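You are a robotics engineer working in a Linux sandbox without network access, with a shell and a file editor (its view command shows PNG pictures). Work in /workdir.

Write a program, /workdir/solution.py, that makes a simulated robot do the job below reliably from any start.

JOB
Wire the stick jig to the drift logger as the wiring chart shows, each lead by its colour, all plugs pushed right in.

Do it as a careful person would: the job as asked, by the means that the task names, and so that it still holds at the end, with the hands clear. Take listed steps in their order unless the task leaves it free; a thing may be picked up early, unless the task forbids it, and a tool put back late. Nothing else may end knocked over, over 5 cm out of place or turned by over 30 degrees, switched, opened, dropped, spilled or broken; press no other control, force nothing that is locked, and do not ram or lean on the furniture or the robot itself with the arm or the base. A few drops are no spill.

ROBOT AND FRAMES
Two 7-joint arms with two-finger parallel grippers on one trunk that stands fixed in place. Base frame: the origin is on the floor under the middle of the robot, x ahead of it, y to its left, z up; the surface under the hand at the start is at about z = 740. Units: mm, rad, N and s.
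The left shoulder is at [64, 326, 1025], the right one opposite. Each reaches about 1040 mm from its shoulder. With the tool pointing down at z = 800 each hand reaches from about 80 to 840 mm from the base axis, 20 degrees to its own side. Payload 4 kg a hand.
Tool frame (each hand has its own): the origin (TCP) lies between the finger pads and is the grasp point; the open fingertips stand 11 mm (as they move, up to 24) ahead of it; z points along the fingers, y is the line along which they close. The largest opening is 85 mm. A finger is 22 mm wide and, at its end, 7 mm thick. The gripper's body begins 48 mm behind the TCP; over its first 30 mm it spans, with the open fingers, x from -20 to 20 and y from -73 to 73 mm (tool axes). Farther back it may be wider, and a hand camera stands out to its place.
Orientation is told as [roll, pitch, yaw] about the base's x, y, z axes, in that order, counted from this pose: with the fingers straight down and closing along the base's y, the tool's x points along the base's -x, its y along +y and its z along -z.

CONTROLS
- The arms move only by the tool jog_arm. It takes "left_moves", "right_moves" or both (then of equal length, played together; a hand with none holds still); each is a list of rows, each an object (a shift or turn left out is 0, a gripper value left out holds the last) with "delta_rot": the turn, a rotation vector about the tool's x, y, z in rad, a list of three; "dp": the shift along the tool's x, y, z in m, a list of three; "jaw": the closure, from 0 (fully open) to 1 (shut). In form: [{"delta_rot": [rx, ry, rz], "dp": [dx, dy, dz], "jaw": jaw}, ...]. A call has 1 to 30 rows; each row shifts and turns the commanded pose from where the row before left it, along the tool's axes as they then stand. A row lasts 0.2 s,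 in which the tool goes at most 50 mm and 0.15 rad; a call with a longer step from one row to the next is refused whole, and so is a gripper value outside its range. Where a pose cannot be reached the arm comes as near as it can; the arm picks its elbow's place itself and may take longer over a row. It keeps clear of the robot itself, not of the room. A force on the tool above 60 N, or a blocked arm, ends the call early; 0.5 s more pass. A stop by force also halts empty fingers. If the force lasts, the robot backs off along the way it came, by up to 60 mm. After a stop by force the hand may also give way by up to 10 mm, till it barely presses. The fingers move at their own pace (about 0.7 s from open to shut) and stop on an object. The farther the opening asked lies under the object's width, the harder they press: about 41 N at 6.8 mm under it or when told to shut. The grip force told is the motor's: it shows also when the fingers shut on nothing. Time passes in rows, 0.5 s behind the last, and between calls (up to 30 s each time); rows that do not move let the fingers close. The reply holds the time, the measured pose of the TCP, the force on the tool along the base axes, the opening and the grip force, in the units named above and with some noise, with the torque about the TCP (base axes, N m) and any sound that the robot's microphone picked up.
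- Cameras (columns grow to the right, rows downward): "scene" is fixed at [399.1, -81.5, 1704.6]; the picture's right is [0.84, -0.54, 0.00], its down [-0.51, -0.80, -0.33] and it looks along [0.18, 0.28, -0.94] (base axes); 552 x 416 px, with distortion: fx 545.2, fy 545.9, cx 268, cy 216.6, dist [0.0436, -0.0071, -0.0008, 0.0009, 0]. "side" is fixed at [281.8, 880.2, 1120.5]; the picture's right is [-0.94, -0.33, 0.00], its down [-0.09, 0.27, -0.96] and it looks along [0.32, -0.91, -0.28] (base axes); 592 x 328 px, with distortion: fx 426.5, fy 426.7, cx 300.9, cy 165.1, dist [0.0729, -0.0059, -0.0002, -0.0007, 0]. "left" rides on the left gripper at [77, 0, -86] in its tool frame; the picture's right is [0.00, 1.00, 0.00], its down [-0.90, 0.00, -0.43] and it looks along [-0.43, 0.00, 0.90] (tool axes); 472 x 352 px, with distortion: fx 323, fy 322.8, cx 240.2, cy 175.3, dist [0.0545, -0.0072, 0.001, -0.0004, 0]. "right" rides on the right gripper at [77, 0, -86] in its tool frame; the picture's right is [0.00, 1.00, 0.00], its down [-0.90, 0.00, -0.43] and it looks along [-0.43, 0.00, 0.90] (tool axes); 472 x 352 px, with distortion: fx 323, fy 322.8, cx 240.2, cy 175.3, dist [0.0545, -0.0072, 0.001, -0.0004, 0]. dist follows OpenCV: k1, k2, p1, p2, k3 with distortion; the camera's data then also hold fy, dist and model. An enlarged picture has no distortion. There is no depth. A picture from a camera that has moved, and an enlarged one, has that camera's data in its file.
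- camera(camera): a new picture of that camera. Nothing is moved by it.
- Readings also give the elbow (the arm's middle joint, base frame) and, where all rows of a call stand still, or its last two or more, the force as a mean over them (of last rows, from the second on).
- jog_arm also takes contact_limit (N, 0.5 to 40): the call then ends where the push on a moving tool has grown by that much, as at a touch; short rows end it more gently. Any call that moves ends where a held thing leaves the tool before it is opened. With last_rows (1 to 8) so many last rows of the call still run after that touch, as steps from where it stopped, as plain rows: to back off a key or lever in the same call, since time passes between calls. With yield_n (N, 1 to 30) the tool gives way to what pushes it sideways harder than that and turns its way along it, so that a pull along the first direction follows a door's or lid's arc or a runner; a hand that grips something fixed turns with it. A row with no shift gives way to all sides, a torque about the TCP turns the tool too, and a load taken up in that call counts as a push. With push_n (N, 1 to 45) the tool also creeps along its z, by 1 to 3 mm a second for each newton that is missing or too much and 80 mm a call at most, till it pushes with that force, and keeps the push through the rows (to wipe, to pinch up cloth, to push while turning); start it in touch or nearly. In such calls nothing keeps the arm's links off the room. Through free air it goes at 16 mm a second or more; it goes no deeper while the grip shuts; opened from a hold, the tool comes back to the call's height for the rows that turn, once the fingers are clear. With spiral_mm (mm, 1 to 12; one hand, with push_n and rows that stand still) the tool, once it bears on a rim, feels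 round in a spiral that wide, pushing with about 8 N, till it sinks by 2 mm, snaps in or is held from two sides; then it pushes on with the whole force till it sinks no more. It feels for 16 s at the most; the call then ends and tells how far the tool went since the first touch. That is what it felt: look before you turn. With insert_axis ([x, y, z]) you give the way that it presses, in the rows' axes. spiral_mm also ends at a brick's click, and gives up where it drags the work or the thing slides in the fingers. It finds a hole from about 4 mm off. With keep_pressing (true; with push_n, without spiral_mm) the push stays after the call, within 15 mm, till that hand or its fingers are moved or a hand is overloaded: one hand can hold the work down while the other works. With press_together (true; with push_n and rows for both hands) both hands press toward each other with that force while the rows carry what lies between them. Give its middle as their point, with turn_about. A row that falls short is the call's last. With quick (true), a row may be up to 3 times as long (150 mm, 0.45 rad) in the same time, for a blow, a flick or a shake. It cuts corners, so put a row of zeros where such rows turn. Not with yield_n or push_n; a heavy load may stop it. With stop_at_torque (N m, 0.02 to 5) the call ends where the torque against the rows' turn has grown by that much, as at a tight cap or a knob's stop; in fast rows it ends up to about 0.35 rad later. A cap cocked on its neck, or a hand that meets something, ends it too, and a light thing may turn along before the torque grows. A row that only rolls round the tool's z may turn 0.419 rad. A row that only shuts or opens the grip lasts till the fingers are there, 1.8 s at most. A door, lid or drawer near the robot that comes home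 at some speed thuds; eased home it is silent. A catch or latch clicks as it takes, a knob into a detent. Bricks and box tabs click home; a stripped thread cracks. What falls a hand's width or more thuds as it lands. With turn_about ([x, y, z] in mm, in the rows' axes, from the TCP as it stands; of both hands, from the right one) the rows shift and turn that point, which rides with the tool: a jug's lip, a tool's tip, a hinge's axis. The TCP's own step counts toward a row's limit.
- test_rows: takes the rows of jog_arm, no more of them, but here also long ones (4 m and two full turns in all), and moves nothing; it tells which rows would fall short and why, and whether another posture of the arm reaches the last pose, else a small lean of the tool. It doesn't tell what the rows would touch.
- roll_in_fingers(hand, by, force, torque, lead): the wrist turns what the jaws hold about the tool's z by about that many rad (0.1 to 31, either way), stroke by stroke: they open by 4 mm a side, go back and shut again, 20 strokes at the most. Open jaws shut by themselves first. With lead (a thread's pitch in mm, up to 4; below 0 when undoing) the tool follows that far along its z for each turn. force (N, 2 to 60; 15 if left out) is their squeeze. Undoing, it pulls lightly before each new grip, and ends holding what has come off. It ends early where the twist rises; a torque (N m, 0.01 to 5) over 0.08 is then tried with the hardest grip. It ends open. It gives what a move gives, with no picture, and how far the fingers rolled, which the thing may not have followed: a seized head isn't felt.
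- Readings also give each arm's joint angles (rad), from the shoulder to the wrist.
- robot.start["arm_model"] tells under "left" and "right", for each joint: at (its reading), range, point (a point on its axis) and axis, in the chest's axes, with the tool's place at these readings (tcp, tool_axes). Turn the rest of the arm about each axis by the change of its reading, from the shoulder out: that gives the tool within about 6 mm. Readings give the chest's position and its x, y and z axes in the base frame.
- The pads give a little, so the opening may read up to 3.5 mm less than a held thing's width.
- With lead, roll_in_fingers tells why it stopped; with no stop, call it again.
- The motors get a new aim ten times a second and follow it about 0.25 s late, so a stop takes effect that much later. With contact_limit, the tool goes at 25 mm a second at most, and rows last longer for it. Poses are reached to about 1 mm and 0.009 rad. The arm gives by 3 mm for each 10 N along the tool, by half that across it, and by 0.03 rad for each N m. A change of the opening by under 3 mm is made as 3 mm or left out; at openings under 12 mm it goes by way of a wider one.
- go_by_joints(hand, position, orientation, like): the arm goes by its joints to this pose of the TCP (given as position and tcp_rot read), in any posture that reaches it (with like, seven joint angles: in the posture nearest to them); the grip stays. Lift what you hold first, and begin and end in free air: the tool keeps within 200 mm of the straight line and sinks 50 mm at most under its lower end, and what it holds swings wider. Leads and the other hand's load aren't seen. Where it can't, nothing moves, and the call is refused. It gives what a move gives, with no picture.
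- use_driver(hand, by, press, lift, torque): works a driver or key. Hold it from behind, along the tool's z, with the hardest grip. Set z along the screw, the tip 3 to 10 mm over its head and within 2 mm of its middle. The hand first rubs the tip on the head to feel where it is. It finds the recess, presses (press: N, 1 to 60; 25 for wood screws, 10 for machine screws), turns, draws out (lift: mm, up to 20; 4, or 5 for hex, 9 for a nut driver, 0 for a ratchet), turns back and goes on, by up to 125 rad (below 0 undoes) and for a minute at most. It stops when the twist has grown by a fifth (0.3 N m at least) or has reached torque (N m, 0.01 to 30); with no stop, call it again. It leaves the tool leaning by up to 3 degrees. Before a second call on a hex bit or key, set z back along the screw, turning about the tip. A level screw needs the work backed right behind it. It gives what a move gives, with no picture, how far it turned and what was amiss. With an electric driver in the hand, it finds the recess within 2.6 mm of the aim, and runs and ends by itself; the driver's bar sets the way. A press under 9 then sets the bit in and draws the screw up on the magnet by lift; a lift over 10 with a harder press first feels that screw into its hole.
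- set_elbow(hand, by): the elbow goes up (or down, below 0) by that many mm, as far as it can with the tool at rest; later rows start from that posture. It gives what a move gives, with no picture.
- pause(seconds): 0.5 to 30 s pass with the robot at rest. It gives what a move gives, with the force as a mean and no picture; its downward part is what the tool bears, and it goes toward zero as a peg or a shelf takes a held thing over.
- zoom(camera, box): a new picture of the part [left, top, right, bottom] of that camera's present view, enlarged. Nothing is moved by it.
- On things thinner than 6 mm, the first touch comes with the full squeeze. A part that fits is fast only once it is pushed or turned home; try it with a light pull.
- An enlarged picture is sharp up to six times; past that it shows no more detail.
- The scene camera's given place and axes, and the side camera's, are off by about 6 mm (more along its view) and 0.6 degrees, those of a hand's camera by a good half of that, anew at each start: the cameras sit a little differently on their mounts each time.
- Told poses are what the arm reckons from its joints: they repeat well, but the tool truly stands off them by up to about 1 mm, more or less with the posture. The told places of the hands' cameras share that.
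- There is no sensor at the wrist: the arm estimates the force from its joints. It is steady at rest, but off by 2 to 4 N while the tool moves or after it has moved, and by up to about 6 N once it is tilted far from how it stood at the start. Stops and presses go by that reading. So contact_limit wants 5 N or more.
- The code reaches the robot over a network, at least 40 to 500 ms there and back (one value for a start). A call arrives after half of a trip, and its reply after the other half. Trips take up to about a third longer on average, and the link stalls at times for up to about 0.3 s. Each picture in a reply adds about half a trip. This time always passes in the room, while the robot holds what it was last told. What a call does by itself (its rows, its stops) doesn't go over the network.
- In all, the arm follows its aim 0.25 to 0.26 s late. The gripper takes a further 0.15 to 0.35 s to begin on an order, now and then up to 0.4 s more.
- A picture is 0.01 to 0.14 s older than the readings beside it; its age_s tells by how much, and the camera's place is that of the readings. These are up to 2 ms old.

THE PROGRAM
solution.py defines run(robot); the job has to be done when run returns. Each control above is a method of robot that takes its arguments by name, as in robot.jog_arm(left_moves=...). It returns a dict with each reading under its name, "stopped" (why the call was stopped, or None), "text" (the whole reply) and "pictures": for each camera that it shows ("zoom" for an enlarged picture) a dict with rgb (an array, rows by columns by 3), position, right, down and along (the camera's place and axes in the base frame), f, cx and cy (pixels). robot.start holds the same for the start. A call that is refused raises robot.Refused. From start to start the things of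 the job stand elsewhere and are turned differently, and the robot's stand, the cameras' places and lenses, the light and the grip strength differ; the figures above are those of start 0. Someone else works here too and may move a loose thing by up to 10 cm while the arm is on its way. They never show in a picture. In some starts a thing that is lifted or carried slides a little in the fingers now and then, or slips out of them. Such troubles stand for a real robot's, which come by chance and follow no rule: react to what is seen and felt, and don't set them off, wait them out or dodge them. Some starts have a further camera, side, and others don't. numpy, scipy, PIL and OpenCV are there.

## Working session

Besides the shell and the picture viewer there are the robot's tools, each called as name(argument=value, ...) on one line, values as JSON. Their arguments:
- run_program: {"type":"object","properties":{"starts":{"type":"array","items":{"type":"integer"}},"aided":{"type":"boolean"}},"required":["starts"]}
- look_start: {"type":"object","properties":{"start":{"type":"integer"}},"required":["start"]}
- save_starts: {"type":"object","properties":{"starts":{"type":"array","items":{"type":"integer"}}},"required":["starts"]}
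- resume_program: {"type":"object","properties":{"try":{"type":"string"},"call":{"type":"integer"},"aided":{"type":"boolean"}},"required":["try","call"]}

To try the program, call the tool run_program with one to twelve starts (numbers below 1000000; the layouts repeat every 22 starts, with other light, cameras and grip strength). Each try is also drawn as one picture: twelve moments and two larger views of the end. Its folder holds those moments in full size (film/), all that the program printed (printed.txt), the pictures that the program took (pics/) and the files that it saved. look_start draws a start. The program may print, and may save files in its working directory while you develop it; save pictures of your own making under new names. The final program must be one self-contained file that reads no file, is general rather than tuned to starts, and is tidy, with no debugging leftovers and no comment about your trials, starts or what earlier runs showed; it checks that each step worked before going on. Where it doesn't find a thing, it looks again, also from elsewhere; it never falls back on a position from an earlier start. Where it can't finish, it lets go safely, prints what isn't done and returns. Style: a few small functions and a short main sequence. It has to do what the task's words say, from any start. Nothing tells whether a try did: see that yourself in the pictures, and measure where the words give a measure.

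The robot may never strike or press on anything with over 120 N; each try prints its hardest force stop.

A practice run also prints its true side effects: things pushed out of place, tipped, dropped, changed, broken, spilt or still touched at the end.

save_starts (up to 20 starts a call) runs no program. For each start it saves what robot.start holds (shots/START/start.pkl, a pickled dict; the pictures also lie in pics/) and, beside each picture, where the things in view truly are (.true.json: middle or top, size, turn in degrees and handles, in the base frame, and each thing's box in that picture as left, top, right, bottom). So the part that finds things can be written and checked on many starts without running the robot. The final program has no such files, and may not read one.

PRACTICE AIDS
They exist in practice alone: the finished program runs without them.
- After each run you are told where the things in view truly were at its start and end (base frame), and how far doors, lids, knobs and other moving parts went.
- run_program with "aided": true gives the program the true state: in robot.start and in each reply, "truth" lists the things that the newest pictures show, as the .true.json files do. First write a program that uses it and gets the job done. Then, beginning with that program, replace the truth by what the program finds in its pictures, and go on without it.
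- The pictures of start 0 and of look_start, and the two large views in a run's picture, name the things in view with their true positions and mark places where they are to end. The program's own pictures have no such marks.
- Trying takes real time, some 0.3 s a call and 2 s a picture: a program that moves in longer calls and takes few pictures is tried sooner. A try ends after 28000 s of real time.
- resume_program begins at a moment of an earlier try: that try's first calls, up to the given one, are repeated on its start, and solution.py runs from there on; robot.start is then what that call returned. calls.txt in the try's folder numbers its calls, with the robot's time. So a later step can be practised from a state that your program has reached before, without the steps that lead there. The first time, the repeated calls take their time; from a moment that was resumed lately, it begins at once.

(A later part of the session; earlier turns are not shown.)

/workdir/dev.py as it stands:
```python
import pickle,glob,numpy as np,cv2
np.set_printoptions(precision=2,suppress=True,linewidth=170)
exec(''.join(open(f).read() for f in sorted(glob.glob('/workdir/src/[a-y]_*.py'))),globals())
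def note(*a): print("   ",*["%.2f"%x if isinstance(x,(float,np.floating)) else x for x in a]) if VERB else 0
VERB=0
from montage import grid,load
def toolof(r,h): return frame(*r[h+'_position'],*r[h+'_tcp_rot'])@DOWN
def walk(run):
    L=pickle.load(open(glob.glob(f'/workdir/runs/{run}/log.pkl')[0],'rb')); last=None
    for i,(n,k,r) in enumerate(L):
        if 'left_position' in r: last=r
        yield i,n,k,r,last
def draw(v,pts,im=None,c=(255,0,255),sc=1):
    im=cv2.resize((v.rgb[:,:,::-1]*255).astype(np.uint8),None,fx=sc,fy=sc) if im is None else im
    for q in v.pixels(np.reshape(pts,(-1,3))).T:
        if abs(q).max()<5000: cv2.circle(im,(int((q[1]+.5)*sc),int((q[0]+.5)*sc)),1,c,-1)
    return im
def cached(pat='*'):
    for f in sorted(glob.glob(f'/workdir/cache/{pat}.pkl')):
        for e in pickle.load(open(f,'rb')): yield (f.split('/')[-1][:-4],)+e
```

```bash
cd /workdir && sed -n 460,900p main.py
```

```text
    def is_plugged(self, view, plug):
        """Whether a plug seen in the view is one that sits in a socket."""
        middle = view.pixels(place(plug, (-13, 0, 0)))
        return any(np.linalg.norm(view.pixels(place(self.socket(*slot), (-15, 0, 0))) - middle) < 18
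                   for slot in self.filled)


def calibrate(hand):
    """Measures how the hand's camera sits, with the bare table behind the fingers."""
    hand.park()
    for ahead in (365, 320):
        hand.go(frame(ahead, 35 + 265 * hand.side, TABLE + 70, yaw=hand.outward) @ DOWN, width=85)
        shift = camera_shift(hand.look(), hand.pose, hand.reading("opening"))
        if shift is not None:
            hand.camera_shift = shift
            break
    hand.park()


def study_chart(hand):
    for across in (80, 180, -20):
        chart = read_chart(hand.look_from(frame(560, across, TABLE + 280, pitch=-1.0) @ DOWN))
        if chart:
            return chart
    raise Setback("the wiring chart was not found")


def locate_boxes(hand, bench):
    missing = set(BOXES)
    for ahead, across in itertools.product((540, 460), (70, 180, -40)):
        view = hand.look_from(frame(ahead, across, TABLE + 280, pitch=-0.3) @ DOWN)
        missing = {name for name in missing if not bench.update(view, name)}
        if not missing:
            return
    raise Setback(f"the {missing.pop()} was not found")


def overview(hand, ahead, across):
    return hand.look_from(frame(ahead, across, TABLE + 240, pitch=0.1, yaw=hand.outward) @ DOWN)


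def loose_plugs(view, bench, colour):
    """Sightings (quality, pose) of the lead's loose plugs, the best first."""
    seen = [(quality, plug) for quality, plug in find_plugs(view, colour)
            if quality > LIKELY and not bench.is_plugged(view, plug) and bench.overstretch(colour, plug) < 80]
    return sorted(seen, key=lambda sighting: -sighting[0])


def search_plug(hand, other, bench, colour, name):
    """The plug of a lead that is to go into that box, seen from high up. The other hand makes room if need be."""
    middle, seen = bench.middle, []
    for ahead, outward in ((580, 150), (580, 280), (580, 20), (440, 150), (440, 280), (440, 20), (580, -110)):
        view = overview(hand, ahead, middle + hand.side * outward)
        bench.update(view, name, doubt=6)
        seen += [(quality, plug) for quality, plug in loose_plugs(view, bench, colour)
                 if name == "logger" or plug[1, 3] > middle - 60]
        clear = [plug for quality, plug in seen if quality > CLEAR]
        plug = max(clear, key=lambda pose: pose[1, 3] * hand.side, default=None)
        if plug is None or (plug[1, 3] - middle) * hand.side < 20:
            other.park()
        if plug is not None:
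            return plug
    if not seen:
        raise Setback(f"the {colour} plug was not found")
    return max(seen, key=lambda sighting: sighting[0])[1]


def inspect_plug(hand, bench, colour, plug):
    """Brings the camera close over the plug; gives its pose and that view."""
    for slant in (0, 0, -1.0, 0.8):
        turn = (hand.side * heading(plug) + np.pi / 2) % (2 * np.pi) - np.pi / 2
        over = frame(*place(plug, (-18, 0, 125)), yaw=np.clip(turn + slant, 0, 3.4) * hand.side) @ DOWN
        hand.go(over, width=40, within=15)
        view = hand.look()
        seen = loose_plugs(view, bench, colour)
        near = [pose for _, pose in seen if apart(pose, plug)[0] < 30]
        if near:
            return near[0], view
        plug = next((pose for quality, pose in seen if quality > CLEAR), plug)
    raise Setback(f"the {colour} plug is no longer where it was seen")


def plug_gaps(hand, bench, name):
    """Seen from above, how far the plug in each socket stands off the box; None where the right one is lacking."""
    for _ in range(2):
        box, gaps = bench.boxes[name], []
        view = hand.look_from(box @ frame(-12, -5 * hand.side, 140, yaw=hand.outward) @ DOWN)
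        if not bench.update(view, name):
            locate_boxes(hand, bench)
        if apart(box, bench.boxes[name])[0] < 20:
            break
    for number, colour in enumerate(bench.chart[name]):
        socket, image = bench.socket(name, number), view.lead(colour)
        guess = np.array([*socket[:2, 3], heading(socket)])
        plug, pairs = fit_plug(view, image, guess, socket[2, 3], (5.0, 3.0, 1.5, 0.8))
        x, y, _ = local(socket, plug[:3, 3])
        gaps.append(-x if view.contrast(image, pairs) > 0.42 and abs(y) < 5 and -x < PIN - 2 else None)
    return gaps


# ---------------------------------------------------------------- taking a plug

def finger_outline(opening):
    """Points on the outside of the fingers and their links, in the tool's frame."""
    back = np.arange(-FINGERTIP, 100, 4)
    knots = (-24, -17, -13, 13, 18, 64, 82, 100)
    wide = np.interp(back, knots, (13, 13, 20, 22, 38, 63, 52, 38)) + (opening - 12) / 2
    deep = np.interp(back, knots, (11, 11, 11, 11, 14, 18, 20, 20))
    return np.concatenate([np.c_[x * deep, y * wide, -back] for x in (-1, 0, 1) for y in (-1, 1)])


def beside(pose, along, inner, outer):
    """Points on the table to both sides of a lying plug or cable."""
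    across = np.arange(inner, outer + 0.1)
    points = place(pose, lattice(np.arange(*along, 1.5), np.r_[across, -across], [0]))
    return points * (1, 1, 0) + (TABLE + CABLE_RADIUS) * UP


def within_reach(hand, pose):
    return not -1.9 < hand.side * heading(pose) < -0.15


def firm_grasp(hand, view, bench, plug):
    """The grasp by which a plug can be pushed in, if there is room for it."""
    leads, tool = view.leads(), plug @ FIRM_GRIP
    for opening in (24, 19):
        free = not (view.sample(leads, beside(plug, (-35, 1), 9.5, opening / 2 + 8)) > 0.5).any()
        if free and within_reach(hand, plug) and bench.clearance(place(tool, finger_outline(opening))) > 3:
            return Grasp(tool, opening, 2 * PLUG_RADIUS)
    return None


def makeshift_grasps(hand, view, bench, colour, plug):
    """Grasps that will do to move a plug out of a tight place, the better ones first."""
    leads, others, rated = view.leads(), view.leads(colour), []
    bodies = [(plug @ frame(along), PLUG_RADIUS) for along in (-13, -20, -6)]
    cables = [(pose, CABLE_RADIUS) for pose in trace_cable(view, colour, plug)[1:]]
    styles = [(body, lean, 0.0) for lean in np.radians([0, 8, -8, 14, -14, 20, -20]) for body in bodies]
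    styles += [(cable, 0.0, 0.0) for cable in cables] + [(body, 0.0, 4.0) for body in bodies]
    for (pose, radius), lean, lift in styles:
        pose, opening = pose if within_reach(hand, pose) else pose @ frame(yaw=np.pi), 2 * radius + 9
        reach = (radius - 0.4 - lift - (radius + 7) * abs(np.sin(lean))) / np.cos(lean)
        tool = pose @ frame(roll=lean) @ frame(z=FINGERTIP - reach) @ DOWN
        ground = beside(pose, (-12, 12.1), radius + 3.5, opening / 2 + 8)
        taken = view.thick(others, ground) if lift else view.sample(leads, ground) > 0.5
        if bench.clearance(place(tool, finger_outline(opening))) > 3:
            rated.append((taken.sum(), Grasp(tool, opening, 2 * radius)))
    return [grasp for _, grasp in sorted(rated, key=lambda entry: entry[0])]


def close_on(hand, grasp):
    """Comes down along the fingers and shuts them; checks by the opening what they hold."""
    hand.go(grasp.tool @ frame(z=-75), width=grasp.opening)
    hand.go(grasp.tool @ frame(z=-30), 15, within=2)
    hand.tare()
    hand.head_for(grasp.tool, 4, contact_limit=8)
    if apart(hand.pose, grasp.tool)[0] > 3:
        raise Setback("something is in the way of the fingers")
    if not -3.5 < hand.open_to(0) - grasp.width < 1.5:
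        raise Setback(f"the fingers shut to {hand.reading('opening')} mm")


def lift_out(hand, box):
    """Lifts what the hand has taken. A cable that may lie pinched under the box's corner is drawn out
    slantwise, high enough to pass over the things beside the mat."""
    x, y, _ = local(box @ frame(y=hand.side * BOX_WIDTH / 2), hand.pose[:3, 3]) * (1, hand.side, 1)
    if y > 0 and -x < min(50, 0.55 * y):
        reach = np.hypot(x, y) + 30
        shift = box[:3, :3] @ (-0.6 * reach - x, hand.side * (0.8 * reach - y), 10)
        hand.go(hand.pose @ frame(z=-np.clip(0.4 * y, 16, 55)), 10)
        hand.go(frame(*shift) @ hand.pose, 12)
    else:
        hand.go(hand.pose @ frame(z=-16), 10)


def lay_down(hand, tool, opening):
    """Carries what the hand holds to that place at its present height, lowers it and lets go."""
    hand.go(frame(z=max(16, hand.pose[2, 3] - tool[2, 3])) @ tool, 12)
    hand.head_for(frame(z=2) @ tool, 4, contact_limit=8)
    hand.open_to(opening)
    hand.head_for(hand.pose @ frame(z=-70), 20)


def free_spot(hand, view, bench, colour, plug):
    """A pose on the mat, near the plug's and with room round it, rather toward the lead's middle than away from it."""
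    def cost(spot):
        x, y, _ = spot[:3, 3] - plug[:3, 3]
        crowd = np.nan_to_num(view.sample(others, beside(spot, (-45, 10), 0, 25)), nan=0.1).mean()
        tight = max(0, 12 - bench.clearance(place(spot @ FIRM_GRIP, finger_outline(24))))
        tight += max(0, 20 - bench.clearance((spot[:3, 3] + plug[:3, 3]) / 2 + 28 * UP))
        astray = max(0, *(local(box, spot[:3, 3])[0] + 50 for box in bench.boxes.values()))
        astray += max(0, abs(spot[1, 3] - bench.middle) - MAT_WIDTH / 2)
        way = np.hypot(x, y) + max(0, y * hand.side)
        return 2500 * crowd + 20 * tight + 3 * astray + 8 * bench.overstretch(colour, spot) + way

    others = view.leads(colour)
    turn = hand.outward + np.clip((heading(plug) - hand.outward + np.pi) % (2 * np.pi) - np.pi, -0.4, 0.4)
    shifts = lattice(np.arange(-150, 61, 4), hand.side * np.arange(-80, 41, 10), [0])
    return min((frame(*(plug[:3, 3] + shift), yaw=turn) for shift in shifts), key=cost)


def slide_back(hand, bench, name, number):
    """Slides the box back from a plug that lies too close before it. Behind the box there is room for that twice."""
    if bench.slides[name] == 2:
        raise Setback("there is no room for the fingers")
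    box, across = bench.boxes[name], hand.side * max(15, hand.side * (1.5 - number) * SOCKET_PITCH)
    tool = box @ frame(-15, across, -15, pitch=-0.2) @ frame(z=FINGERTIP) @ DOWN
    hand.go(tool @ frame(z=-80), width=0)
    hand.go(tool @ frame(z=-25), 15, within=2)
    if hand.head_for(tool, 4, contact_limit=8):
        raise Setback("something is in the way of the fingers")
    bench.slides[name] += 1
    hand.nudge(21 * box[:3, 0], 2, contact_limit=20)
    hand.go(tool @ frame(z=-80), 15)


def move_clear(hand, view, bench, name, colour, plug, attempt):
    """Moves a plug to where it can be taken firmly, or makes room to do so."""
    grasps = makeshift_grasps(hand, view, bench, colour, plug)
    if not grasps:
        slide_back(hand, bench, name, bench.chart[name].index(colour))
        return
    grasp, spot = grasps[attempt % len(grasps)], free_spot(hand, view, bench, colour, plug)
    close_on(hand, grasp)
    lift_out(hand, bench.boxes[name])
    lay_down(hand, spot @ np.linalg.inv(plug) @ grasp.tool, grasp.opening)


def fetch_forward(hand, bench, name):
    """Brings plugs that lie beside a box to its front: pulled from the other end, their cable would drag it along."""
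    box = bench.boxes[name]
    for attempt in range(4):
        view = overview(hand, 590, box[1, 3] + 140 * hand.side)
        astray = [(colour, plug) for colour in LEADS for quality, plug in loose_plugs(view, bench, colour)
                  if quality > CLEAR and local(box, plug[:3, 3])[0] > 0]
        if not astray:
            break
        colour, plug = astray[0]
        try:
            plug, view = inspect_plug(hand, bench, colour, plug)
            move_clear(hand, view, bench, name, colour, plug, attempt)
        except Setback:
            hand.let_go()
    hand.park()


# ---------------------------------------------------------------- holding a box down

def pressing_pose(hand, box, across, lean=0.73):
    """The shut fingers' edge on the front of the box's top, the hand leaning well out of the other's way."""
    slant = frame(yaw=np.radians(-55) * hand.side) @ frame(pitch=-lean) @ frame(yaw=-hand.outward)
    return box @ frame(20, across, BOX_TOP) @ slant @ DOWN @ frame(0, 7 * hand.side, -FINGERTIP)


def pressing_way(hand):
    """Down and a little toward the shoulder: the arm gives that way, so the box is pressed and not shoved."""
    toward = (np.array([64, 328 * hand.side, 0]) - hand.pose[:3, 3]) * (1, 1, 0)
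    way = 0.33 * toward / np.linalg.norm(toward) - UP
    return way / np.linalg.norm(way)


def stand_by(hand, bench, name):
    goal = frame(-100, 0, 140) @ pressing_pose(hand, bench.boxes[name], 280 * hand.side, 0.35)
    if apart(hand.pose, goal)[0] > 30:
        hand.go(goal, width=0, within=20)


def hold_down(hand, bench, name, number):
    """Presses on the box about in line with the socket."""
    stand_by(hand, bench, name)
    hand.go(frame(15, 0, 100) @ pressing_pose(hand, bench.boxes[name], 60 * hand.side))
    if not bench.update(hand.look(), name, doubt=5):
        raise Setback(f"the {name} is no longer where it was seen")
    pose = pressing_pose(hand, bench.socket(name, number), hand.side * SOCKET_PITCH / 2)
    hand.go(frame(z=60) @ pose)
    hand.go(frame(z=4) @ pose, 15)
    way = pressing_way(hand) @ pose[:3, :3]
    stopped = hand.jog([{}] * 6, push_n=HOLD_FORCE, keep_pressing=True, insert_axis=way.tolist())
    if stopped or abs(hand.pose[2, 3] - pose[2, 3]) > 6:
        raise Setback(f"the {name} could not be held down")


def let_box_go(hand, bench, name):
    if hand.pose[2, 3] < TABLE + BOX_HEIGHT + 30:
        hand.nudge(-60 * pressing_way(hand), 8)
    hand.rise(BOX_HEIGHT + 90)
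    stand_by(hand, bench, name)


# ---------------------------------------------------------------- plugging in

def leaning(hand, socket, depth, lean=0.73):
    """The tool's pose with the held plug's front that deep in the socket, leaning away from the other hand."""
    return socket @ frame(depth, roll=-lean * hand.side) @ FIRM_GRIP


def pin_depth(hand, socket):
    return PIN + local(socket, (hand.pose @ np.linalg.inv(FIRM_GRIP))[:3, 3])[0]


def enter(hand, socket):
    """Lines the pin up with the socket and leads it in; gives the socket's pose, bettered by a close look."""
    hand.go(leaning(hand, socket, -PIN - 8), 10, within=1.5)
    ring = find_socket(hand.look_between_fingers(), socket)
    if hand.reading("opening") < 9:
        raise Setback("the plug slid in the fingers")
    if ring is not None:
        socket = frame(*(ring - socket)[:3, 3] / 2) @ socket
    hand.go(leaning(hand, socket, -PIN - 5), 4, within=1.2)
    hand.tare()
    hand.nudge(13.5 * socket[:3, 0], 1.5, contact_limit=9)
    for width in (4, 7):
        if pin_depth(hand, socket) < ENTERED:
            hand.jog([{}] * 3, push_n=10, spiral_mm=width, insert_axis=(socket[:3, 0] @ hand.pose[:3, :3]).tolist())
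    return socket


def push_home(hand, socket):
    """Pushes the plug in and lets go of it; tells whether it snapped home. A plug that binds is gripped anew."""
    for extra in (0, 3, 8):
        if extra:
            hand.open_to(17)
            hand.nudge(3 * hand.pose[:3, 2] - 2 * socket[:3, 0])
            hand.open_to(0)
        hand.bear((PUSH_FORCE + extra) * socket[:3, 0], until="snap")
        hand.bear(np.zeros(3))
        if "snap" in hand.heard:
            break
        if not extra and pin_depth(hand, socket) < ENTERED:
            raise Setback("the pin missed the socket")
    hand.open_to(22)
    hand.head_for(hand.pose @ frame(z=-70), 15)
    return "snap" in hand.heard


def plug_in(worker, holder, bench, name, number, plug, view, grasp):
    """Brings a loose plug into its socket and tells whether it snapped home. Failing that, it lays the plug down."""
    close_on(worker, grasp)
    try:
        lift_out(worker, bench.boxes[name])
        worker.go(frame(z=TABLE + 85 - worker.pose[2, 3]) @ worker.pose, 15)
        worker.go(frame(z=35) @ leaning(worker, bench.socket(name, number), -70, 0.3), 20)
        hold_down(holder, bench, name, number)
        worker.go(frame(z=10) @ leaning(worker, bench.socket(name, number), -35), 15)
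        snapped = push_home(worker, enter(worker, bench.socket(name, number)))
    except Setback:
        if worker.pose[2, 3] < TABLE + 60:
            worker.nudge(-30 * bench.boxes[name][:3, 0])
        let_box_go(holder, bench, name)
        if worker.reading("opening") > PLUG_RADIUS:
            worker.rise(85)
            spot = free_spot(worker, view, bench, bench.chart[name][number], plug)
            lay_down(worker, spot @ FIRM_GRIP, grasp.opening)
        raise
    let_box_go(holder, bench, name)
    return snapped


def push_again(worker, holder, bench, name, number, short):
    """Takes hold of a plug that sits short in its socket and pushes it right in."""
    try:
        worker.go(frame(-40, 0, 90) @ leaning(worker, bench.socket(name, number), -short, 0.3), width=20)
        hold_down(holder, bench, name, number)
        socket = bench.socket(name, number)
        close_on(worker, Grasp(leaning(worker, socket, -short) @ frame(z=3), 20, 2 * PLUG_RADIUS))
        return push_home(worker, socket)
    finally:
        let_box_go(holder, bench, name)


def connect(worker, holder, bench, name, number, short):
    """Works on one socket till its plug is right in; short is the gap of a plug that already sits in it."""
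    colour, trouble = bench.chart[name][number], "it does not go home"
    for attempt in range(12):
        snapped = False
        try:
            if short is None:
                plug, view = inspect_plug(worker, bench, colour, search_plug(worker, holder, bench, colour, name))
                grasp = firm_grasp(worker, view, bench, plug)
                if grasp is None:
                    move_clear(worker, view, bench, name, colour, plug, attempt)
                else:
                    snapped = plug_in(worker, holder, bench, name, number, plug, view, grasp)
            else:
                snapped = push_again(worker, holder, bench, name, number, short)
        except Setback as setback:
            trouble = setback
            worker.let_go()
        short = plug_gaps(worker, bench, name)[number]
        if short is not None and short < (SEATED if snapped else SEATED / 2):
            bench.filled.add((name, number))
            return
    raise Setback(f"the {colour} plug is not right in the {name} ({trouble})")


def wire_box(worker, holder, bench, name):
    """Fills the sockets that lack their plug, from the holder's side on; tells whether there were none."""
    gaps = plug_gaps(worker, bench, name)
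    lacking = [number for number in range(4)[::-worker.side] if gaps[number] is None or gaps[number] > SEATED]
    bench.filled |= {(name, number) for number in range(4)}
    bench.filled -= {(name, number) for number in lacking}
    for number in lacking:
        connect(worker, holder, bench, name, number, gaps[number])
    holder.park()
    worker.park()
    return not lacking


def wire_both_boxes(left, right, bench):
    """Goes over both boxes till a fresh look shows nothing amiss at either."""
    for _ in range(4):
        if all([wire_box(left, right, bench, "jig"), wire_box(right, left, bench, "logger")]):
            return
    raise Setback("the plugs do not stay in their sockets")


def run(robot):
    left, right, bench = Hand(robot, "left"), Hand(robot, "right"), Bench()
    try:
        calibrate(right)
        calibrate(left)
        bench.chart = study_chart(left)
        locate_boxes(left, bench)
        left.park()
        fetch_forward(right, bench, "logger")
        wire_both_boxes(left, right, bench)
        print("All four leads are wired as the chart shows.")
    except (Setback, robot.Refused) as setback:
        print(f"Not done: {setback}. Still to be wired: {', '.join(bench.unfilled()) or 'unknown'}.")
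        for hand in (left, right):
            hand.let_go()
            hand.park()
```

```bash
cd /workdir && cat inject.py devwrap.py lg.py pk.py t29.py; ls runs | tail -12; ls runs/029_start308 | head; cat runs/029_start308/printed.txt | head -60
```

```text
# fault injection, practice only
_S = {'plan': None, 'n': -1, 'drop': None, 'rng': None}
_plug_in, _close_on, _go = plug_in, close_on, Hand.go
def plug_in(worker, holder, bench, name, number, plug, view, grasp):
    if _S['plan'] is None:
        _S['rng'] = np.random.default_rng(int(abs(worker.robot.start['pictures']['scene']['position'][0]) * 10))
        _S['plan'] = list(_S['rng'].permutation(['drop', 'drop', 'drop', 'skew', 'skew', 'box', '', '', '', '', '']))
    rng = _S['rng']; _S['n'] += 1
    what = _S['plan'][_S['n']] if _S['n'] < len(_S['plan']) else ''
    _S['drop'] = None
    if what == 'drop':
        _S['drop'] = [worker, int(rng.integers(1, 7))]
    if what == 'skew':
        d, p, z = rng.uniform(-4, 6), rng.uniform(-.2, .2), rng.uniform(-3, 0)
        grasp = grasp._replace(tool=grasp.tool @ frame(-d, 0, 19.5) @ frame(pitch=p) @ frame(z=-19.5 + z - 11 * abs(p)))
        note('INJECT skew', d, np.degrees(p), z)
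    if what == 'box':
        s = rng.uniform(-25, 20), rng.uniform(-60, 60)
        bench.boxes[name] = frame(*s) @ bench.boxes[name]
        note('INJECT box', *s)
    return _plug_in(worker, holder, bench, name, number, plug, view, grasp)
def _go2(self, goal, *a, **k):
    _go(self, goal, *a, **k)
    d = _S['drop']
    if d and d[0] is self and 9 < self.reading('opening') < 13:
        d[1] -= 1
        if d[1] == 0:
            _S['drop'] = None
            note('INJECT drop', self.pose[:3, 3])
            self.open_to(24); self.open_to(0)
            raise Setback('dropped')
Hand.go = _go2


import pickle, traceback
_LOG, _NOTES = [], []
np.set_printoptions(precision=1, suppress=True, linewidth=200)
def note(*a):
    _NOTES.append('%3d ' % len(_LOG) + ' '.join('%.2f' % x if isinstance(x, (float, np.floating)) else str(x) for x in a))
def _short(v):
    if isinstance(v, np.ndarray) and v.shape == (4, 4): return np.r_[v[:3, 3], np.degrees(heading(v))]
    if isinstance(v, Grasp): return 'G', _short(v.tool), v.opening, v.width
    if isinstance(v, (tuple, list)): return [_short(x) for x in v[:4] if not isinstance(x, View)]
    if isinstance(v, (float, np.floating)): return round(float(v), 2)
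    return v
def _trace(name):
    f = globals()[name]
    def g(*a, **k):
        r = f(*a, **k)
        note(name, *[x for x in a if isinstance(x, (str, int))], _short(r))
        return r
    globals()[name] = g
for _n in 'camera_shift find_box find_socket search_plug inspect_plug firm_grasp free_spot slide_back move_clear push_home plug_gaps pin_depth push_again'.split():
    _trace(_n)
Setback.__init__ = lambda s, *a: (note('SETBACK', *a), Exception.__init__(s, *a))[1]
class _Spy:
    def __init__(s, robot): s._r = robot; s.start = robot.start; s.Refused = robot.Refused
    def __getattr__(s, name):
        def call(**k):
            r = getattr(s._r, name)(**k)
            _LOG.append((name, {a: (len(b) if 'moves' in a else b) for a, b in k.items()}, dict(r)))
            if r.get('stopped'): note('stopped', r['stopped'][:90])
            return r
        return call
_run = run
def run(robot):
    try:
        _run(_Spy(robot))
    except Exception:
        print(traceback.format_exc()[-700:])
    pickle.dump(_LOG, open('log.pkl', 'wb')); open('notes.txt', 'w').write('\n'.join(_NOTES) + '\n')
    print(len(_LOG), 'calls;', '; '.join(n.replace('SETBACK ','').replace('the ','')[:44] for n in _NOTES if 'SETBACK' in n)[:260])
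from dev import *
import sys
a,b=int(sys.argv[2]),int(sys.argv[3])
for i,n,k,r,last in walk(sys.argv[1]):
    if a<=i+1<=b:
        h='left' if 'left_moves' in k else 'right'
        if n=='jog_arm': print(i+1,h,list(k.values()),r[h+'_position'],r[h+'_tcp_rot'],r[h+'_force'],r[h+'_opening'],r[h+'_joint angles'] if len(sys.argv)>4 else '',r['t'],r['stopped'] or '',[l for l in r['text'].split('\n') if not l.startswith(('left_','right_','chest','t:'))])
        else: print(i+1,n,k)
from dev import *
import sys
# pk.py RUN:call,call ...  montage of chosen pictures
ims=[]
for a in sys.argv[1:]:
    run,c=a.split(':'); c=set(map(int,c.split(',')))
    for i,n,k,r,last in walk(run):
        if i+1 in c:
            im=list(r['pictures'].values())[0]['rgb'][:,:,::-1].copy(); cv2.putText(im,run[4:].replace('start','s')+':'+str(i+1)+k['camera'][0],(3,16),0,.6,(255,0,255),2); ims.append(im)
cv2.imwrite('tmp/a.png',grid(ims,3 if len(ims)<10 else 4,1 if len(ims)<10 else .8))
import glob,numpy as np,pickle,re,sys
np.set_printoptions(precision=0,suppress=True,linewidth=200)
rows=[]
for f in sorted(glob.glob(f'runs/{sys.argv[1]}*/log.pkl')):
    s=int(re.search(r'start(\d+)',f).group(1))
    A={};B={}
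    for n,k,r in pickle.load(open(f,'rb')):
        for t in r.get('truth',[]):
            if t['name'] in('stick jig','drift logger'):
                v=np.r_[t['centre'][:2],(t['yaw']+180)%180-90]; A.setdefault(t['name'],v); B[t['name']]=v
    rows.append((s%22,s,*[B[k]-A[k] for k in('stick jig','drift logger')]))
for r in sorted(rows,key=lambda r:r[:2]): print(*r)
028_start238
028_start239
028_start240
028_start241
029_start301
029_start302
029_start303
029_start304
029_start305
029_start306
029_start307
029_start308
calls.txt
film
film.png
log.pkl
notes.txt
pics
printed.txt
solution.py
Not done: the blue plug is not right in the logger (the right hand cannot reach [666.  82. 871.]). Still to be wired: logger socket 1, logger socket 2, logger socket 3, logger socket 4.
386 calls;  79 dropped; 194 dropped; 284 right hand was stopped: stopped in row 8; 294 right hand cannot reach [665.  83. 871.]; 303 right hand cannot reach [666.  82. 871.]; 312 right hand cannot reach [665.  82. 871.]; 321 right hand cannot reach [665.  82. 871.]; 330 
```

```bash
cd /workdir && grep -n -i -E "inject|setback|drop|skew" runs/029_start308/notes.txt | head -60; echo; grep -n -i -E "inject|setback|drop|skew" runs/029_start304/notes.txt | head -60
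```

```text
23: 77 INJECT drop [626.3 201.  799.1]
24: 79 SETBACK dropped
39:106 INJECT box 9.07 -6.75
63:192 INJECT drop [631.5 266.8 788. ]
64:194 SETBACK dropped
100:277 INJECT skew -2.89 -5.80 -2.87
102:284 SETBACK the right hand was stopped: stopped in row 8 (right hand): the held thing left the tool; the commanded pose is now the measured one
107:294 SETBACK the right hand cannot reach [665.  83. 871.]
112:303 SETBACK the right hand cannot reach [666.  82. 871.]
117:312 SETBACK the right hand cannot reach [665.  82. 871.]
122:321 SETBACK the right hand cannot reach [665.  82. 871.]
127:330 SETBACK the right hand cannot reach [666.  82. 871.]
132:339 SETBACK the right hand cannot reach [665.  82. 871.]
137:348 SETBACK the right hand cannot reach [666.  82. 871.]
142:357 SETBACK the right hand cannot reach [666.  82. 871.]
147:366 SETBACK the right hand cannot reach [666.  82. 871.]
152:375 SETBACK the right hand cannot reach [666.  82. 871.]
155:379 SETBACK the blue plug is not right in the logger (the right hand cannot reach [666.  82. 871.])

38:116 INJECT drop [630.5 150.3 797.8]
39:118 SETBACK dropped
56:161 INJECT drop [648.8 151.4 788.7]
57:163 SETBACK dropped
83:222 INJECT box -23.94 24.09
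97:267 INJECT skew -3.62 10.08 -0.58
144:469 INJECT drop [ 532.2 -120.1  781.1]
145:471 SETBACK dropped
152:480 INJECT skew 0.63 -8.26 -0.86
168:542 SETBACK something is in the way of the fingers
176:553 SETBACK something is in the way of the fingers
184:564 SETBACK something is in the way of the fingers
192:575 SETBACK something is in the way of the fingers
```

```bash
cd /workdir && sed -n 90,112p runs/029_start308/notes.txt; python lg.py 029_start308 270 296 | cut -c1-260; python pk.py 029_start308:272,273,274,275,276,277,286,287,288,289,290,291 
```

```text
262 inspect_plug blue [array([680.8, -56.3, 746. , -50.1])]
262 firm_grasp None
262 free_spot blue [638.8 -56.3 746.  -67.1]
271 move_clear logger blue 0 None
273 find_box logger [699.6  52.5 773.8  -0.1]
273 plug_gaps logger [None, None, None, None]
275 find_box logger None
275 search_plug blue logger [642.  -56.2 746.  -54.9]
277 inspect_plug blue [array([641.7, -57.6, 746. , -55.8])]
277 firm_grasp ('G', array([629.3, -39.4, 765.5, 124.2]), 24, 12.0)
277 INJECT skew -2.89 -5.80 -2.87
284 stopped stopped in row 8 (right hand): the held thing left the tool; the commanded pose is now the
284 SETBACK the right hand was stopped: stopped in row 8 (right hand): the held thing left the tool; the commanded pose is now the measured one
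289 find_box logger [699.3  52.4 773.8  -0.1]
289 plug_gaps logger [None, None, None, None]
291 find_box logger None
291 search_plug blue logger [682.6  87.5 746.   16.2]
294 SETBACK the right hand cannot reach [665.  83. 871.]
298 find_box logger [699.6  50.8 773.8   0. ]
298 plug_gaps logger [None, None, None, None]
300 find_box logger None
300 search_plug blue logger [682.9  87.3 746.   15.9]
303 SETBACK the right hand cannot reach [666.  82. 871.]
270 right [1] [629.5, -45.6, 768.9] [0.244, 0.0, -1.166] [-1.2, -0.4, -0.4] 20.8  441.1  ["right joints allow a turn about the tool's z of: [5.236, -2.269]"]
271 right [4] [614.4, -53.0, 836.8] [0.246, 0.0, -1.166] [-1.2, 0.2, -1.1] 20.5  442.6  ["right joints allow a turn about the tool's z of: [5.236, -2.269]"]
272 right [4] [677.2, 42.6, 903.3] [0.033, 0.011, -1.529] [-0.6, -1.1, -0.1] 85.2  445.4  ['right hand out of reach, approached as far as the arm can: row 4 (row 4: joint 4 at its end (1 is at the shoulder); short by 21.0 mm and 0.07 rad)', "right joints allow
273 camera {'camera': 'right'}
274 right [4] [579.2, -16.8, 980.6] [0.002, 0.101, -1.565] [-0.9, -0.3, -0.6] 85.2  448.0  ["right joints allow a turn about the tool's z of: [4.363, -2.443]"]
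275 camera {'camera': 'right'}
276 right [5] [632.4, -40.4, 871.8] [0.002, -0.002, -0.956] [0.3, -0.3, 0.5] 40.0  450.3  ["right joints allow a turn about the tool's z of: [5.061, -1.745]"]
277 camera {'camera': 'right'}
278 right [2] [619.4, -26.5, 841.8] [-0.001, -0.152, -0.979] [1.3, -0.5, -0.1] 23.9  452.3  ["right joints allow a turn about the tool's z of: [5.061, -1.92]"]
279 right [3] [624.4, -31.4, 799.7] [-0.004, -0.152, -0.971] [-0.3, -0.1, 0.2] 23.9  453.6  ["right joints allow a turn about the tool's z of: [5.061, -1.92]"]
280 right [8, 8] [626.6, -34.0, 768.4] [-0.002, -0.159, -0.97] [0.0, -0.4, 1.5] 23.9  455.9  ["right joints allow a turn about the tool's z of: [5.061, -1.92]"]
281 right [1] [626.5, -34.0, 768.5] [-0.002, -0.159, -0.97] [0.1, -0.4, 1.7] 11.2  457.4  ["right joints allow a turn about the tool's z of: [5.061, -1.92]"]
282 right [2] [624.5, -32.1, 783.9] [0.0, -0.159, -0.97] [0.0, -1.2, -1.7] 11.2  458.5  ["right joints allow a turn about the tool's z of: [5.061, -1.92]"]
283 right [3] [625.2, -32.6, 825.6] [0.0, -0.159, -0.972] [-0.3, -0.8, -0.4] 11.2  459.9  ["right joints allow a turn about the tool's z of: [5.061, -1.92]"]
284 right [8] [608.9, 85.3, 826.7] [0.277, -0.051, -0.08] [-1.6, -0.6, -0.1] 0.0  462.0 stopped in row 8 (right hand): the held thing left the tool; the commanded pose is now the measured one ["right joints allow a turn about the tool's z of: [6.109, -1.047]",
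285 left [17] [618.6, 334.3, 972.3] [0.354, 0.002, -2.535] [0.6, -0.4, -0.6] 0.0  466.9  ["left joints allow a turn about the tool's z of: [4.363, -3.142]"]
286 right [1] [608.9, 85.2, 826.7] [0.279, -0.049, -0.084] [-1.7, -0.2, -0.3] 22.0  468.2  ["right joints allow a turn about the tool's z of: [6.109, -1.047]"]
287 right [4] [608.4, 85.3, 910.3] [0.279, -0.051, -0.084] [-1.5, 0.8, -0.8] 22.0  469.9  ["right joints allow a turn about the tool's z of: [5.934, -1.047]"]
288 right [12] [673.3, 60.4, 912.4] [0.056, 0.026, -1.323] [-0.4, -0.4, -0.3] 85.2  473.1  ['right hand out of reach, approached as far as the arm can: row 11 (row 11: joint 4 at its end (1 is at the shoulder); short by 6.0 mm and 0.087 rad)', "right joints al
289 camera {'camera': 'right'}
290 right [4] [578.8, -16.9, 980.5] [0.002, 0.097, -1.571] [0.3, -0.3, 0.3] 85.2  475.7  ["right joints allow a turn about the tool's z of: [4.363, -2.443]"]
291 camera {'camera': 'right'}
292 right [13] [653.3, 71.0, 882.3] [0.009, 0.009, -0.178] [-0.3, 0.6, -0.4] 40.0  479.3  ['right hand out of reach, approached as far as the arm can: row 12 (row 12: joint 4 at its end (1 is at the shoulder); short by 8.0 mm and 0.052 rad)', "right joints all
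293 right [2] [655.4, 72.6, 878.8] [0.009, -0.002, -0.135] [0.1, 0.3, 0.3] 40.0  480.2  ['right hand out of reach, approached as far as the arm can: row 1 (row 1: joint 4 at its end (1 is at the shoulder); short by 6.0 mm and 0.052 rad)', "right joints allow a
294 right [2] [656.3, 74.0, 878.1] [0.012, -0.004, -0.108] [0.5, -0.3, 0.3] 40.0  481.1  ['right hand out of reach, approached as far as the arm can: row 1 (row 1: joint 4 at its end (1 is at the shoulder); short by 6.0 mm and 0.035 rad)', "right joints allow 
295 right [1] [656.2, 73.9, 877.7] [0.012, -0.004, -0.11] [0.5, -0.3, 0.1] 40.0  482.0  ["right joints allow a turn about the tool's z of: [5.411, -0.524]"]
296 right [2] [654.5, 72.9, 893.3] [0.019, -0.007, -0.11] [1.2, -0.2, -0.9] 40.0  483.1  ['right hand out of reach, approached as far as the arm can: row 2 (row 2: joint 4 at its end (1 is at the shoulder); short by 17.0 mm and 0.0 rad)', "right joints allow aTraceback (most recent call last):
  File "/workdir/pk.py", line 9, in <module>
    im=list(r['pictures'].values())[0]['rgb'][:,:,::-1].copy(); cv2.putText(im,run[4:].replace('start','s')+':'+str(i+1)+k['camera'][0],(3,16),0,.6,(255,0,255),2); ims.append(im)
       ~~~~~~~~~~~~~~~~~~~~~~~~~~~~^^^
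IndexError: list index out of range
```

View /workdir/runs/029_start308/film.png

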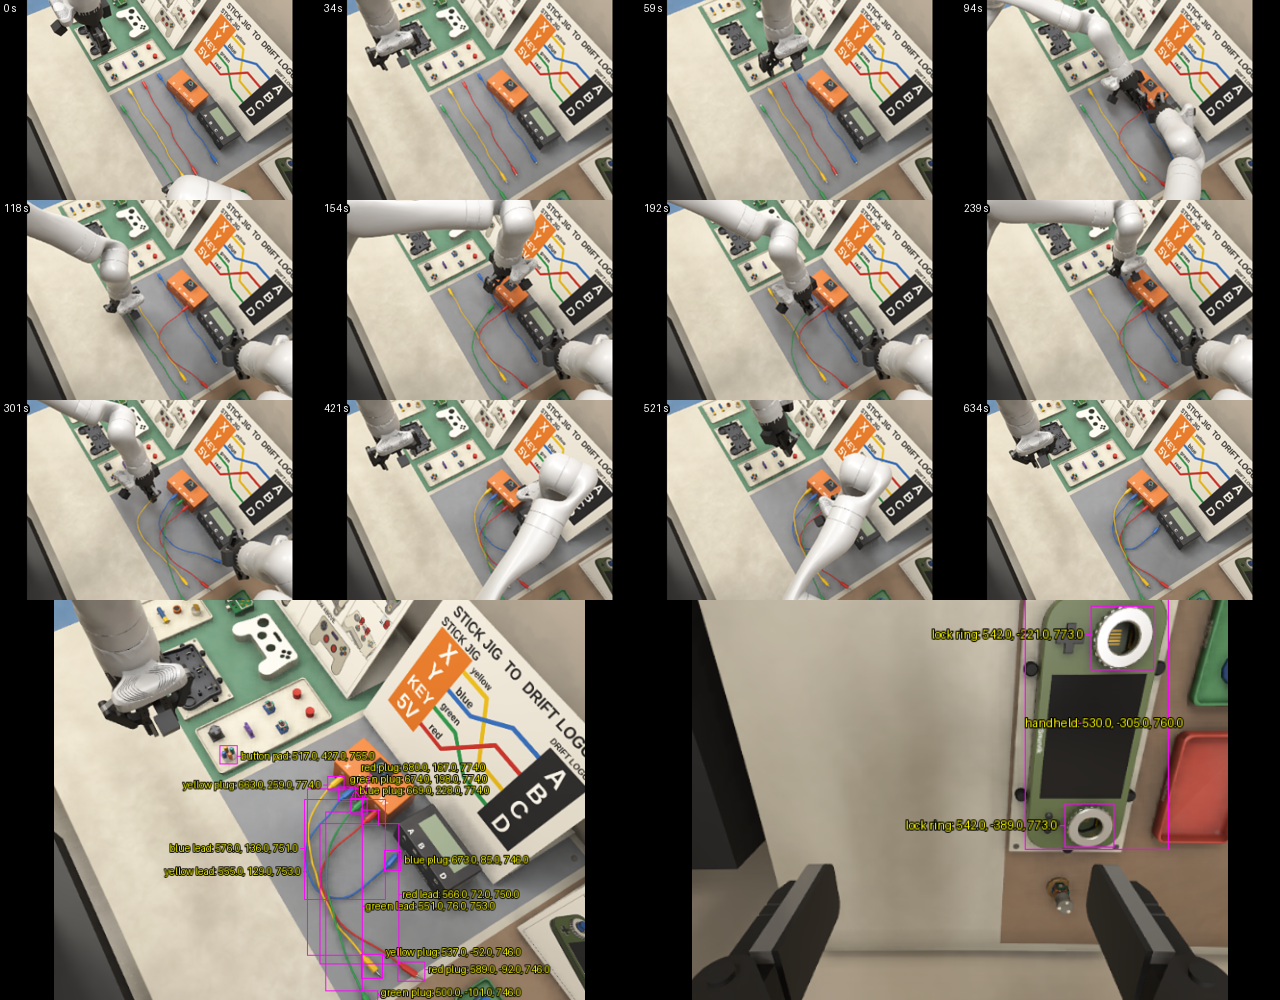

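```bash
cd /workdir && grep -v -E "find_box|plug_gaps" runs/029_start304/notes.txt | sed -n '22,200p' | cut -c1-150 | sed 's/array//g'
```

```text
102 inspect_plug blue [([684.5, 263.4, 746. ,  79.9])]
102 firm_grasp ('G', ([ 680.6,  241.7,  765.5, -100.1]), 24, 12.0)
116 INJECT drop [630.5 150.3 797.8]
118 SETBACK dropped
128 search_plug blue jig [656.2 149.6 746.   12.2]
130 inspect_plug blue [([657.3, 151.1, 746. ,  12.5])]
130 firm_grasp None
130 free_spot blue [603.3 151.1 746.   67.1]
139 move_clear jig blue 1 None
143 search_plug blue jig [606.  150.  746.   47.2]
145 inspect_plug blue [([606.5, 151.2, 746. ,  47. ])]
145 firm_grasp ('G', ([ 591.5,  135.1,  765.5, -133. ]), 24, 12.0)
160 find_socket [689.7 142.3 773.8   5.5]
161 INJECT drop [648.8 151.4 788.7]
163 SETBACK dropped
173 search_plug blue jig [665.7 158.7 746.   27.2]
175 inspect_plug blue [([667. , 160.3, 746. ,  27.2])]
175 firm_grasp None
175 free_spot blue [605.  160.3 746.   67.1]
184 move_clear jig blue 3 None
188 search_plug blue jig [606.8 159.  746.   48.2]
190 inspect_plug blue [([608.2, 159.8, 746. ,  48. ])]
190 firm_grasp ('G', ([ 593.5,  143.4,  765.5, -132. ]), 24, 12.0)
205 find_socket [689.6 142.6 773.8   5.4]
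207 pin_depth 6.30
207 pin_depth 6.30
213 push_home True
220 search_plug yellow jig [518.8 240.3 746.   93.7]
222 inspect_plug yellow [([518.9, 239.8, 746. ,  93.6])]
222 firm_grasp ('G', ([520.2, 217.8, 765.5, -86.4]), 24, 12.0)
222 INJECT box -23.94 24.09
239 find_socket [686.5 173.2 773.8   6.2]
241 pin_depth 5.16
241 pin_depth 5.16
252 push_home True
265 search_plug blue logger [ 632.  -180.6  746.   -63. ]
267 inspect_plug blue [([ 633.9, -180.6,  746. ,  -62.5])]
267 firm_grasp ('G', ([ 623.7, -161.1,  765.5,  117.5]), 24, 12.0)
267 INJECT skew -3.62 10.08 -0.58
283 find_socket [700.7  -0.1 773.8  -0.3]
285 stopped stopped in row 7 (right hand): the force on the tool changed by as much as was asked; the 
285 pin_depth -5.09
286 stopped stopped in row 3 (right hand): it sank and bears again, or is held from two sides; the com
286 pin_depth -0.46
295 pin_depth 17.46
321 push_home False
334 search_plug blue logger [685.3   4.  746.    3.8]
336 inspect_plug blue [([687.5,   5.8, 746. ,   5.7])]
336 firm_grasp ('G', ([ 665.6,    3.6,  765.5, -174.3]), 24, 12.0)
352 find_socket [704.4  -3.3 773.8   5.2]
354 stopped stopped in row 9 (right hand): the force on the tool changed by as much as was asked; the 
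354 pin_depth 2.34
355 stopped stopped in row 3 (right hand): it sank and bears again, or is held from two sides; the com
355 pin_depth 5.44
368 pin_depth 5.63
398 push_home False
420 push_home True
423 push_again logger 0 True
427 search_plug red logger [ 564.1 -209.8  746.   -76.3]
429 inspect_plug red [([ 564.8, -210.3,  746. ,  -76.3])]
429 firm_grasp ('G', ([ 559.5, -188.9,  765.5,  103.7]), 24, 12.0)
444 find_socket [707.7 -34.  773.8   4.9]
446 pin_depth 5.77
446 pin_depth 5.77
455 push_home True
462 search_plug yellow logger [ 534.1 -142.6  746.   -83.3]
464 inspect_plug yellow [([ 534.7, -143.1,  746. ,  -83.5])]
464 firm_grasp ('G', ([ 532.2, -121.2,  765.5,   96.5]), 24, 12.0)
469 INJECT drop [ 532.2 -120.1  781.1]
471 SETBACK dropped
478 search_plug yellow logger [ 529.9 -143.3  746.   -88.8]
480 inspect_plug yellow [([ 530.2, -143.6,  746. ,  -88.8])]
480 firm_grasp ('G', ([ 529.8, -121.6,  765.5,   91.2]), 24, 12.0)
480 INJECT skew 0.63 -8.26 -0.86
495 find_socket [711.3 -64.8 773.8   4.9]
497 stopped stopped in row 9 (right hand): the force on the tool changed by as much as was asked; the 
497 pin_depth -0.87
498 stopped stopped in row 3 (right hand): it sank and bears again, or is held from two sides; the com
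498 pin_depth 5.97
503 pin_depth 18.90
530 push_home False
537 search_plug yellow logger [691.7 -64.2 746.   23.8]
539 inspect_plug yellow [([692.9, -63. , 746. ,  23.8])]
539 firm_grasp None
539 free_spot yellow [ 626.9 -103.   746.   -67.1]
542 SETBACK something is in the way of the fingers
548 search_plug yellow logger [691.5 -63.7 746.   21.5]
550 inspect_plug yellow [([692.5, -62.6, 746. ,  21.6])]
550 firm_grasp None
550 free_spot yellow [ 626.5 -102.6  746.   -67.1]
553 SETBACK something is in the way of the fingers
559 search_plug yellow logger [691.4 -63.6 746.   21.7]
561 inspect_plug yellow [([692.7, -62.6, 746. ,  21.5])]
561 firm_grasp None
561 free_spot yellow [ 626.7 -102.6  746.   -67.1]
564 SETBACK something is in the way of the fingers
570 search_plug yellow logger [691.2 -64.2 746.   20.6]
572 inspect_plug yellow [([692.5, -62.7, 746. ,  20.5])]
572 firm_grasp None
572 free_spot yellow [ 630.5 -102.7  746.   -67.1]
575 SETBACK something is in the way of the fingers
581 search_plug yellow logger [691.6 -64.3 746.   20.2]
583 inspect_plug yellow [([692.8, -63. , 746. ,  20.3])]
583 firm_grasp None
583 free_spot yellow [ 626.8 -103.   746.   -67.1]
592 move_clear logger yellow 6 None
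596 search_plug yellow logger [673.8 -89.2 746.   -8.2]
598 inspect_plug yellow [([675.3, -88.8, 746. ,  -8.4])]
598 firm_grasp ('G', ([653.5, -85.6, 765.5, 171.6]), 19, 12.0)
613 find_socket [716.3 -66.2 773.8   9.3]
615 pin_depth 7.12
615 pin_depth 7.12
620 push_home True
627 search_plug green logger [ 473.7 -166.1  746.   -93. ]
629 inspect_plug green [([ 474.4, -166.5,  746. ,  -93. ])]
629 firm_grasp ('G', ([ 475.5, -144.5,  765.5,   87. ]), 24, 12.0)
644 find_socket [721.4 -97.  773.8   9.3]
646 stopped stopped in row 9 (right hand): the force on the tool changed by as much as was asked; the 
646 pin_depth 6.02
646 pin_depth 6.02
655 push_home True
```

```bash
cd /workdir && grep -E "INJECT|SETBACK|inspect_plug|move_clear|slide_back|push_home|push_again" runs/029_start303/notes.txt | cut -c1-110 | sed 's/array//g'; python t29.py 029; cat handmodel.py | head -60
```

```text
 24 inspect_plug red [([ 751.4, -246.4,  746. ,  -76.4])]
 34 move_clear logger red 0 None
 44 inspect_plug red [([684.3, 177.4, 746. ,  53.3])]
 53 move_clear jig red 0 None
 59 inspect_plug red [([581.5, 178.2, 746. ,  60.2])]
 66 INJECT drop [607.3 127.6 827.3]
 68 SETBACK dropped
 77 inspect_plug red [([627.8, 163.4, 746. ,  54.9])]
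 86 move_clear jig red 2 None
 92 inspect_plug red [([631.9, 164.7, 746. ,  65. ])]
108 INJECT drop [658.5 135.4 787.6]
110 SETBACK dropped
122 inspect_plug red [([682.6, 163.5, 746. ,  40.3])]
131 move_clear jig red 4 None
137 inspect_plug red [([658.4, 155. , 746. ,  55.3])]
146 move_clear jig red 5 None
158 inspect_plug red [([641.6, 141.1, 746. ,  44.5])]
158 INJECT box -3.97 36.60
182 push_home True
191 inspect_plug green [([492.3, 230.9, 746. ,  94.5])]
191 INJECT skew -3.49 -10.67 -0.63
244 push_home False
253 inspect_plug green [([689.2, 145.6, 746. , -36.1])]
262 move_clear jig green 1 None
280 inspect_plug green [([599.2,  89.5, 746. ,  79.7])]
289 move_clear jig green 2 None
299 inspect_plug green [([560.8,  89.4, 746. ,  86.2])]
322 push_home True
331 inspect_plug blue [([613.8, 216.2, 746. ,  79.1])]
331 INJECT skew 0.28 -5.11 -1.87
383 push_home False
392 inspect_plug blue [([689.8, 187.7, 746. , -19.6])]
401 move_clear jig blue 1 None
407 inspect_plug blue [([619.8, 184.5, 746. ,  30.4])]
431 push_home True
440 inspect_plug yellow [([539. , 309.5, 746. ,  88. ])]
464 push_home True
479 inspect_plug blue [([ 558.3, -126.5,  746. ,  -81.8])]
488 move_clear logger blue 0 None
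494 inspect_plug blue [([604.6, -98.8, 746. , -66. ])]
500 INJECT drop [595.8 -77.6 825. ]
502 SETBACK dropped
511 inspect_plug blue [([ 595.5, -120.8,  746. ,  -70.2])]
520 move_clear logger blue 2 None
526 inspect_plug blue [([ 612.6, -111.6,  746. ,  -66.9])]
552 push_home True
561 inspect_plug red [([ 610.7, -167.8,  746. ,  -63.6])]
602 push_home True
611 inspect_plug yellow [([514.7, -59.4, 746. , -89.5])]
646 push_home True
655 inspect_plug green [([ 474.1, -101.2,  746. ,  -98.1])]
678 push_home True
0 308 [ 0.  0. -1.] [0. 0. 0.]
15 301 [0. 0. 0.] [0. 0. 0.]
16 302 [3. 0. 0.] [7. 1. 5.]
17 303 [ 8. -2. -7.] [ 2. -1.  2.]
18 304 [0. 0. 0.] [12.  2. 10.]
19 305 [0. 0. 0.] [4. 1. 5.]
20 306 [ 0. -1.  0.] [9. 1. 7.]
21 307 [ 2. -1. -2.] [0. 0. 0.]
import numpy as np
from scipy.spatial import cKDTree
from base import *
def box(x0,x1,y0,y1,z0,z1,st=5):
    g=np.stack(np.meshgrid(*[np.linspace(a,b,int(abs(b-a)/st)+2) for a,b in((x0,x1),(y0,y1),(z0,z1))],indexing='ij'),-1)
    m=np.ones(g.shape[:3],bool); m[1:-1,1:-1,1:-1]=False
    return g[m]
def hand(op=12):
    e=(op-12)/2; P=[]
    for sg in(-1,1):
        P+=[box(-11,11,sg*(6+e),sg*(13+e),-13,24),box(-8,8,sg*(13+e),sg*(20+e),-13,17)]
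    for z in np.arange(-18,-101,-4.):
        w=np.interp(-z,[18,60,68,82,100],[38+e,63+e/2,63+e/2,43,38]); t=np.interp(-z,[18,35,60,83,100],[14,18,20,20,15])
        P.append(box(-t,t,-w,w,z,z))
    for z in np.arange(-100,-330,-6.):
        r=np.interp(-z,[100,190,250,290],[38,38,38,58]); a=np.linspace(0,6.28,40); P.append(np.c_[r*np.cos(a),r*np.sin(a),np.full(40,z)])
    P+=[box(-54,-30,-16,16,-118,-80),box(65,99,-14,14,-114,-82),box(35,70,-5,5,-124,-104),box(35,79,-46,46,-160,-140)]
    return np.vstack(P)
if __name__=='__main__':
    H=hand(24); up=np.array([0,0,1.])
    # frame: x=depth, y=-s, z=height above socket
    for roll in (30,):
      Ri=rot(-np.radians(roll),0,0); I=(H-[0,0,19])@Ri.T+[-15,0,0]; T=cKDTree(I)
      res=[]
      for op in (0,):
       G=hand(op)
       for tilt in (30,35,40,45,50):
        for az in (45,50,55,60,65,70,75):
         for spin in (0,30,60,90,120,150,180,-30,-60,-90,-120,-150):
          t=np.radians(tilt); dr=np.array([np.cos(np.radians(az)),np.sin(np.radians(az)),0])
          z=np.sin(t)*dr-np.cos(t)*up; x=np.cos(t)*dr+np.sin(t)*up; R=np.c_[x,np.cross(z,x),z]@Rot.from_rotvec([0,0,np.radians(spin)]).as_matrix()
          Q=G@R.T; k=np.argmin(Q[:,2]); Q=Q-Q[k]
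          if G[k,2]<20: continue
          Q=Q+[52,0,31]
          d=T.query(Q)[0].min(); low=Q[G[:,2]<-15,2].min()-31
          w=np.array([725,265,806])-334*z; reach=np.linalg.norm(w-[64,-334,1025])
          chart=((798+0.52*(Q[:,2]+35))-(Q[:,0]+715)).min()*0.89
          if reach<722: res.append((round(d),tilt,az,spin,round(low),round(reach),round(chart)))
      res.sort(reverse=True)
      for r in res[:25]: print(roll,r)
      print([r for r in res if r[3]==0][:6]);print([r for r in res if r[3]==90][:6]);print([r for r in res if r[3]==-90][:6])
```

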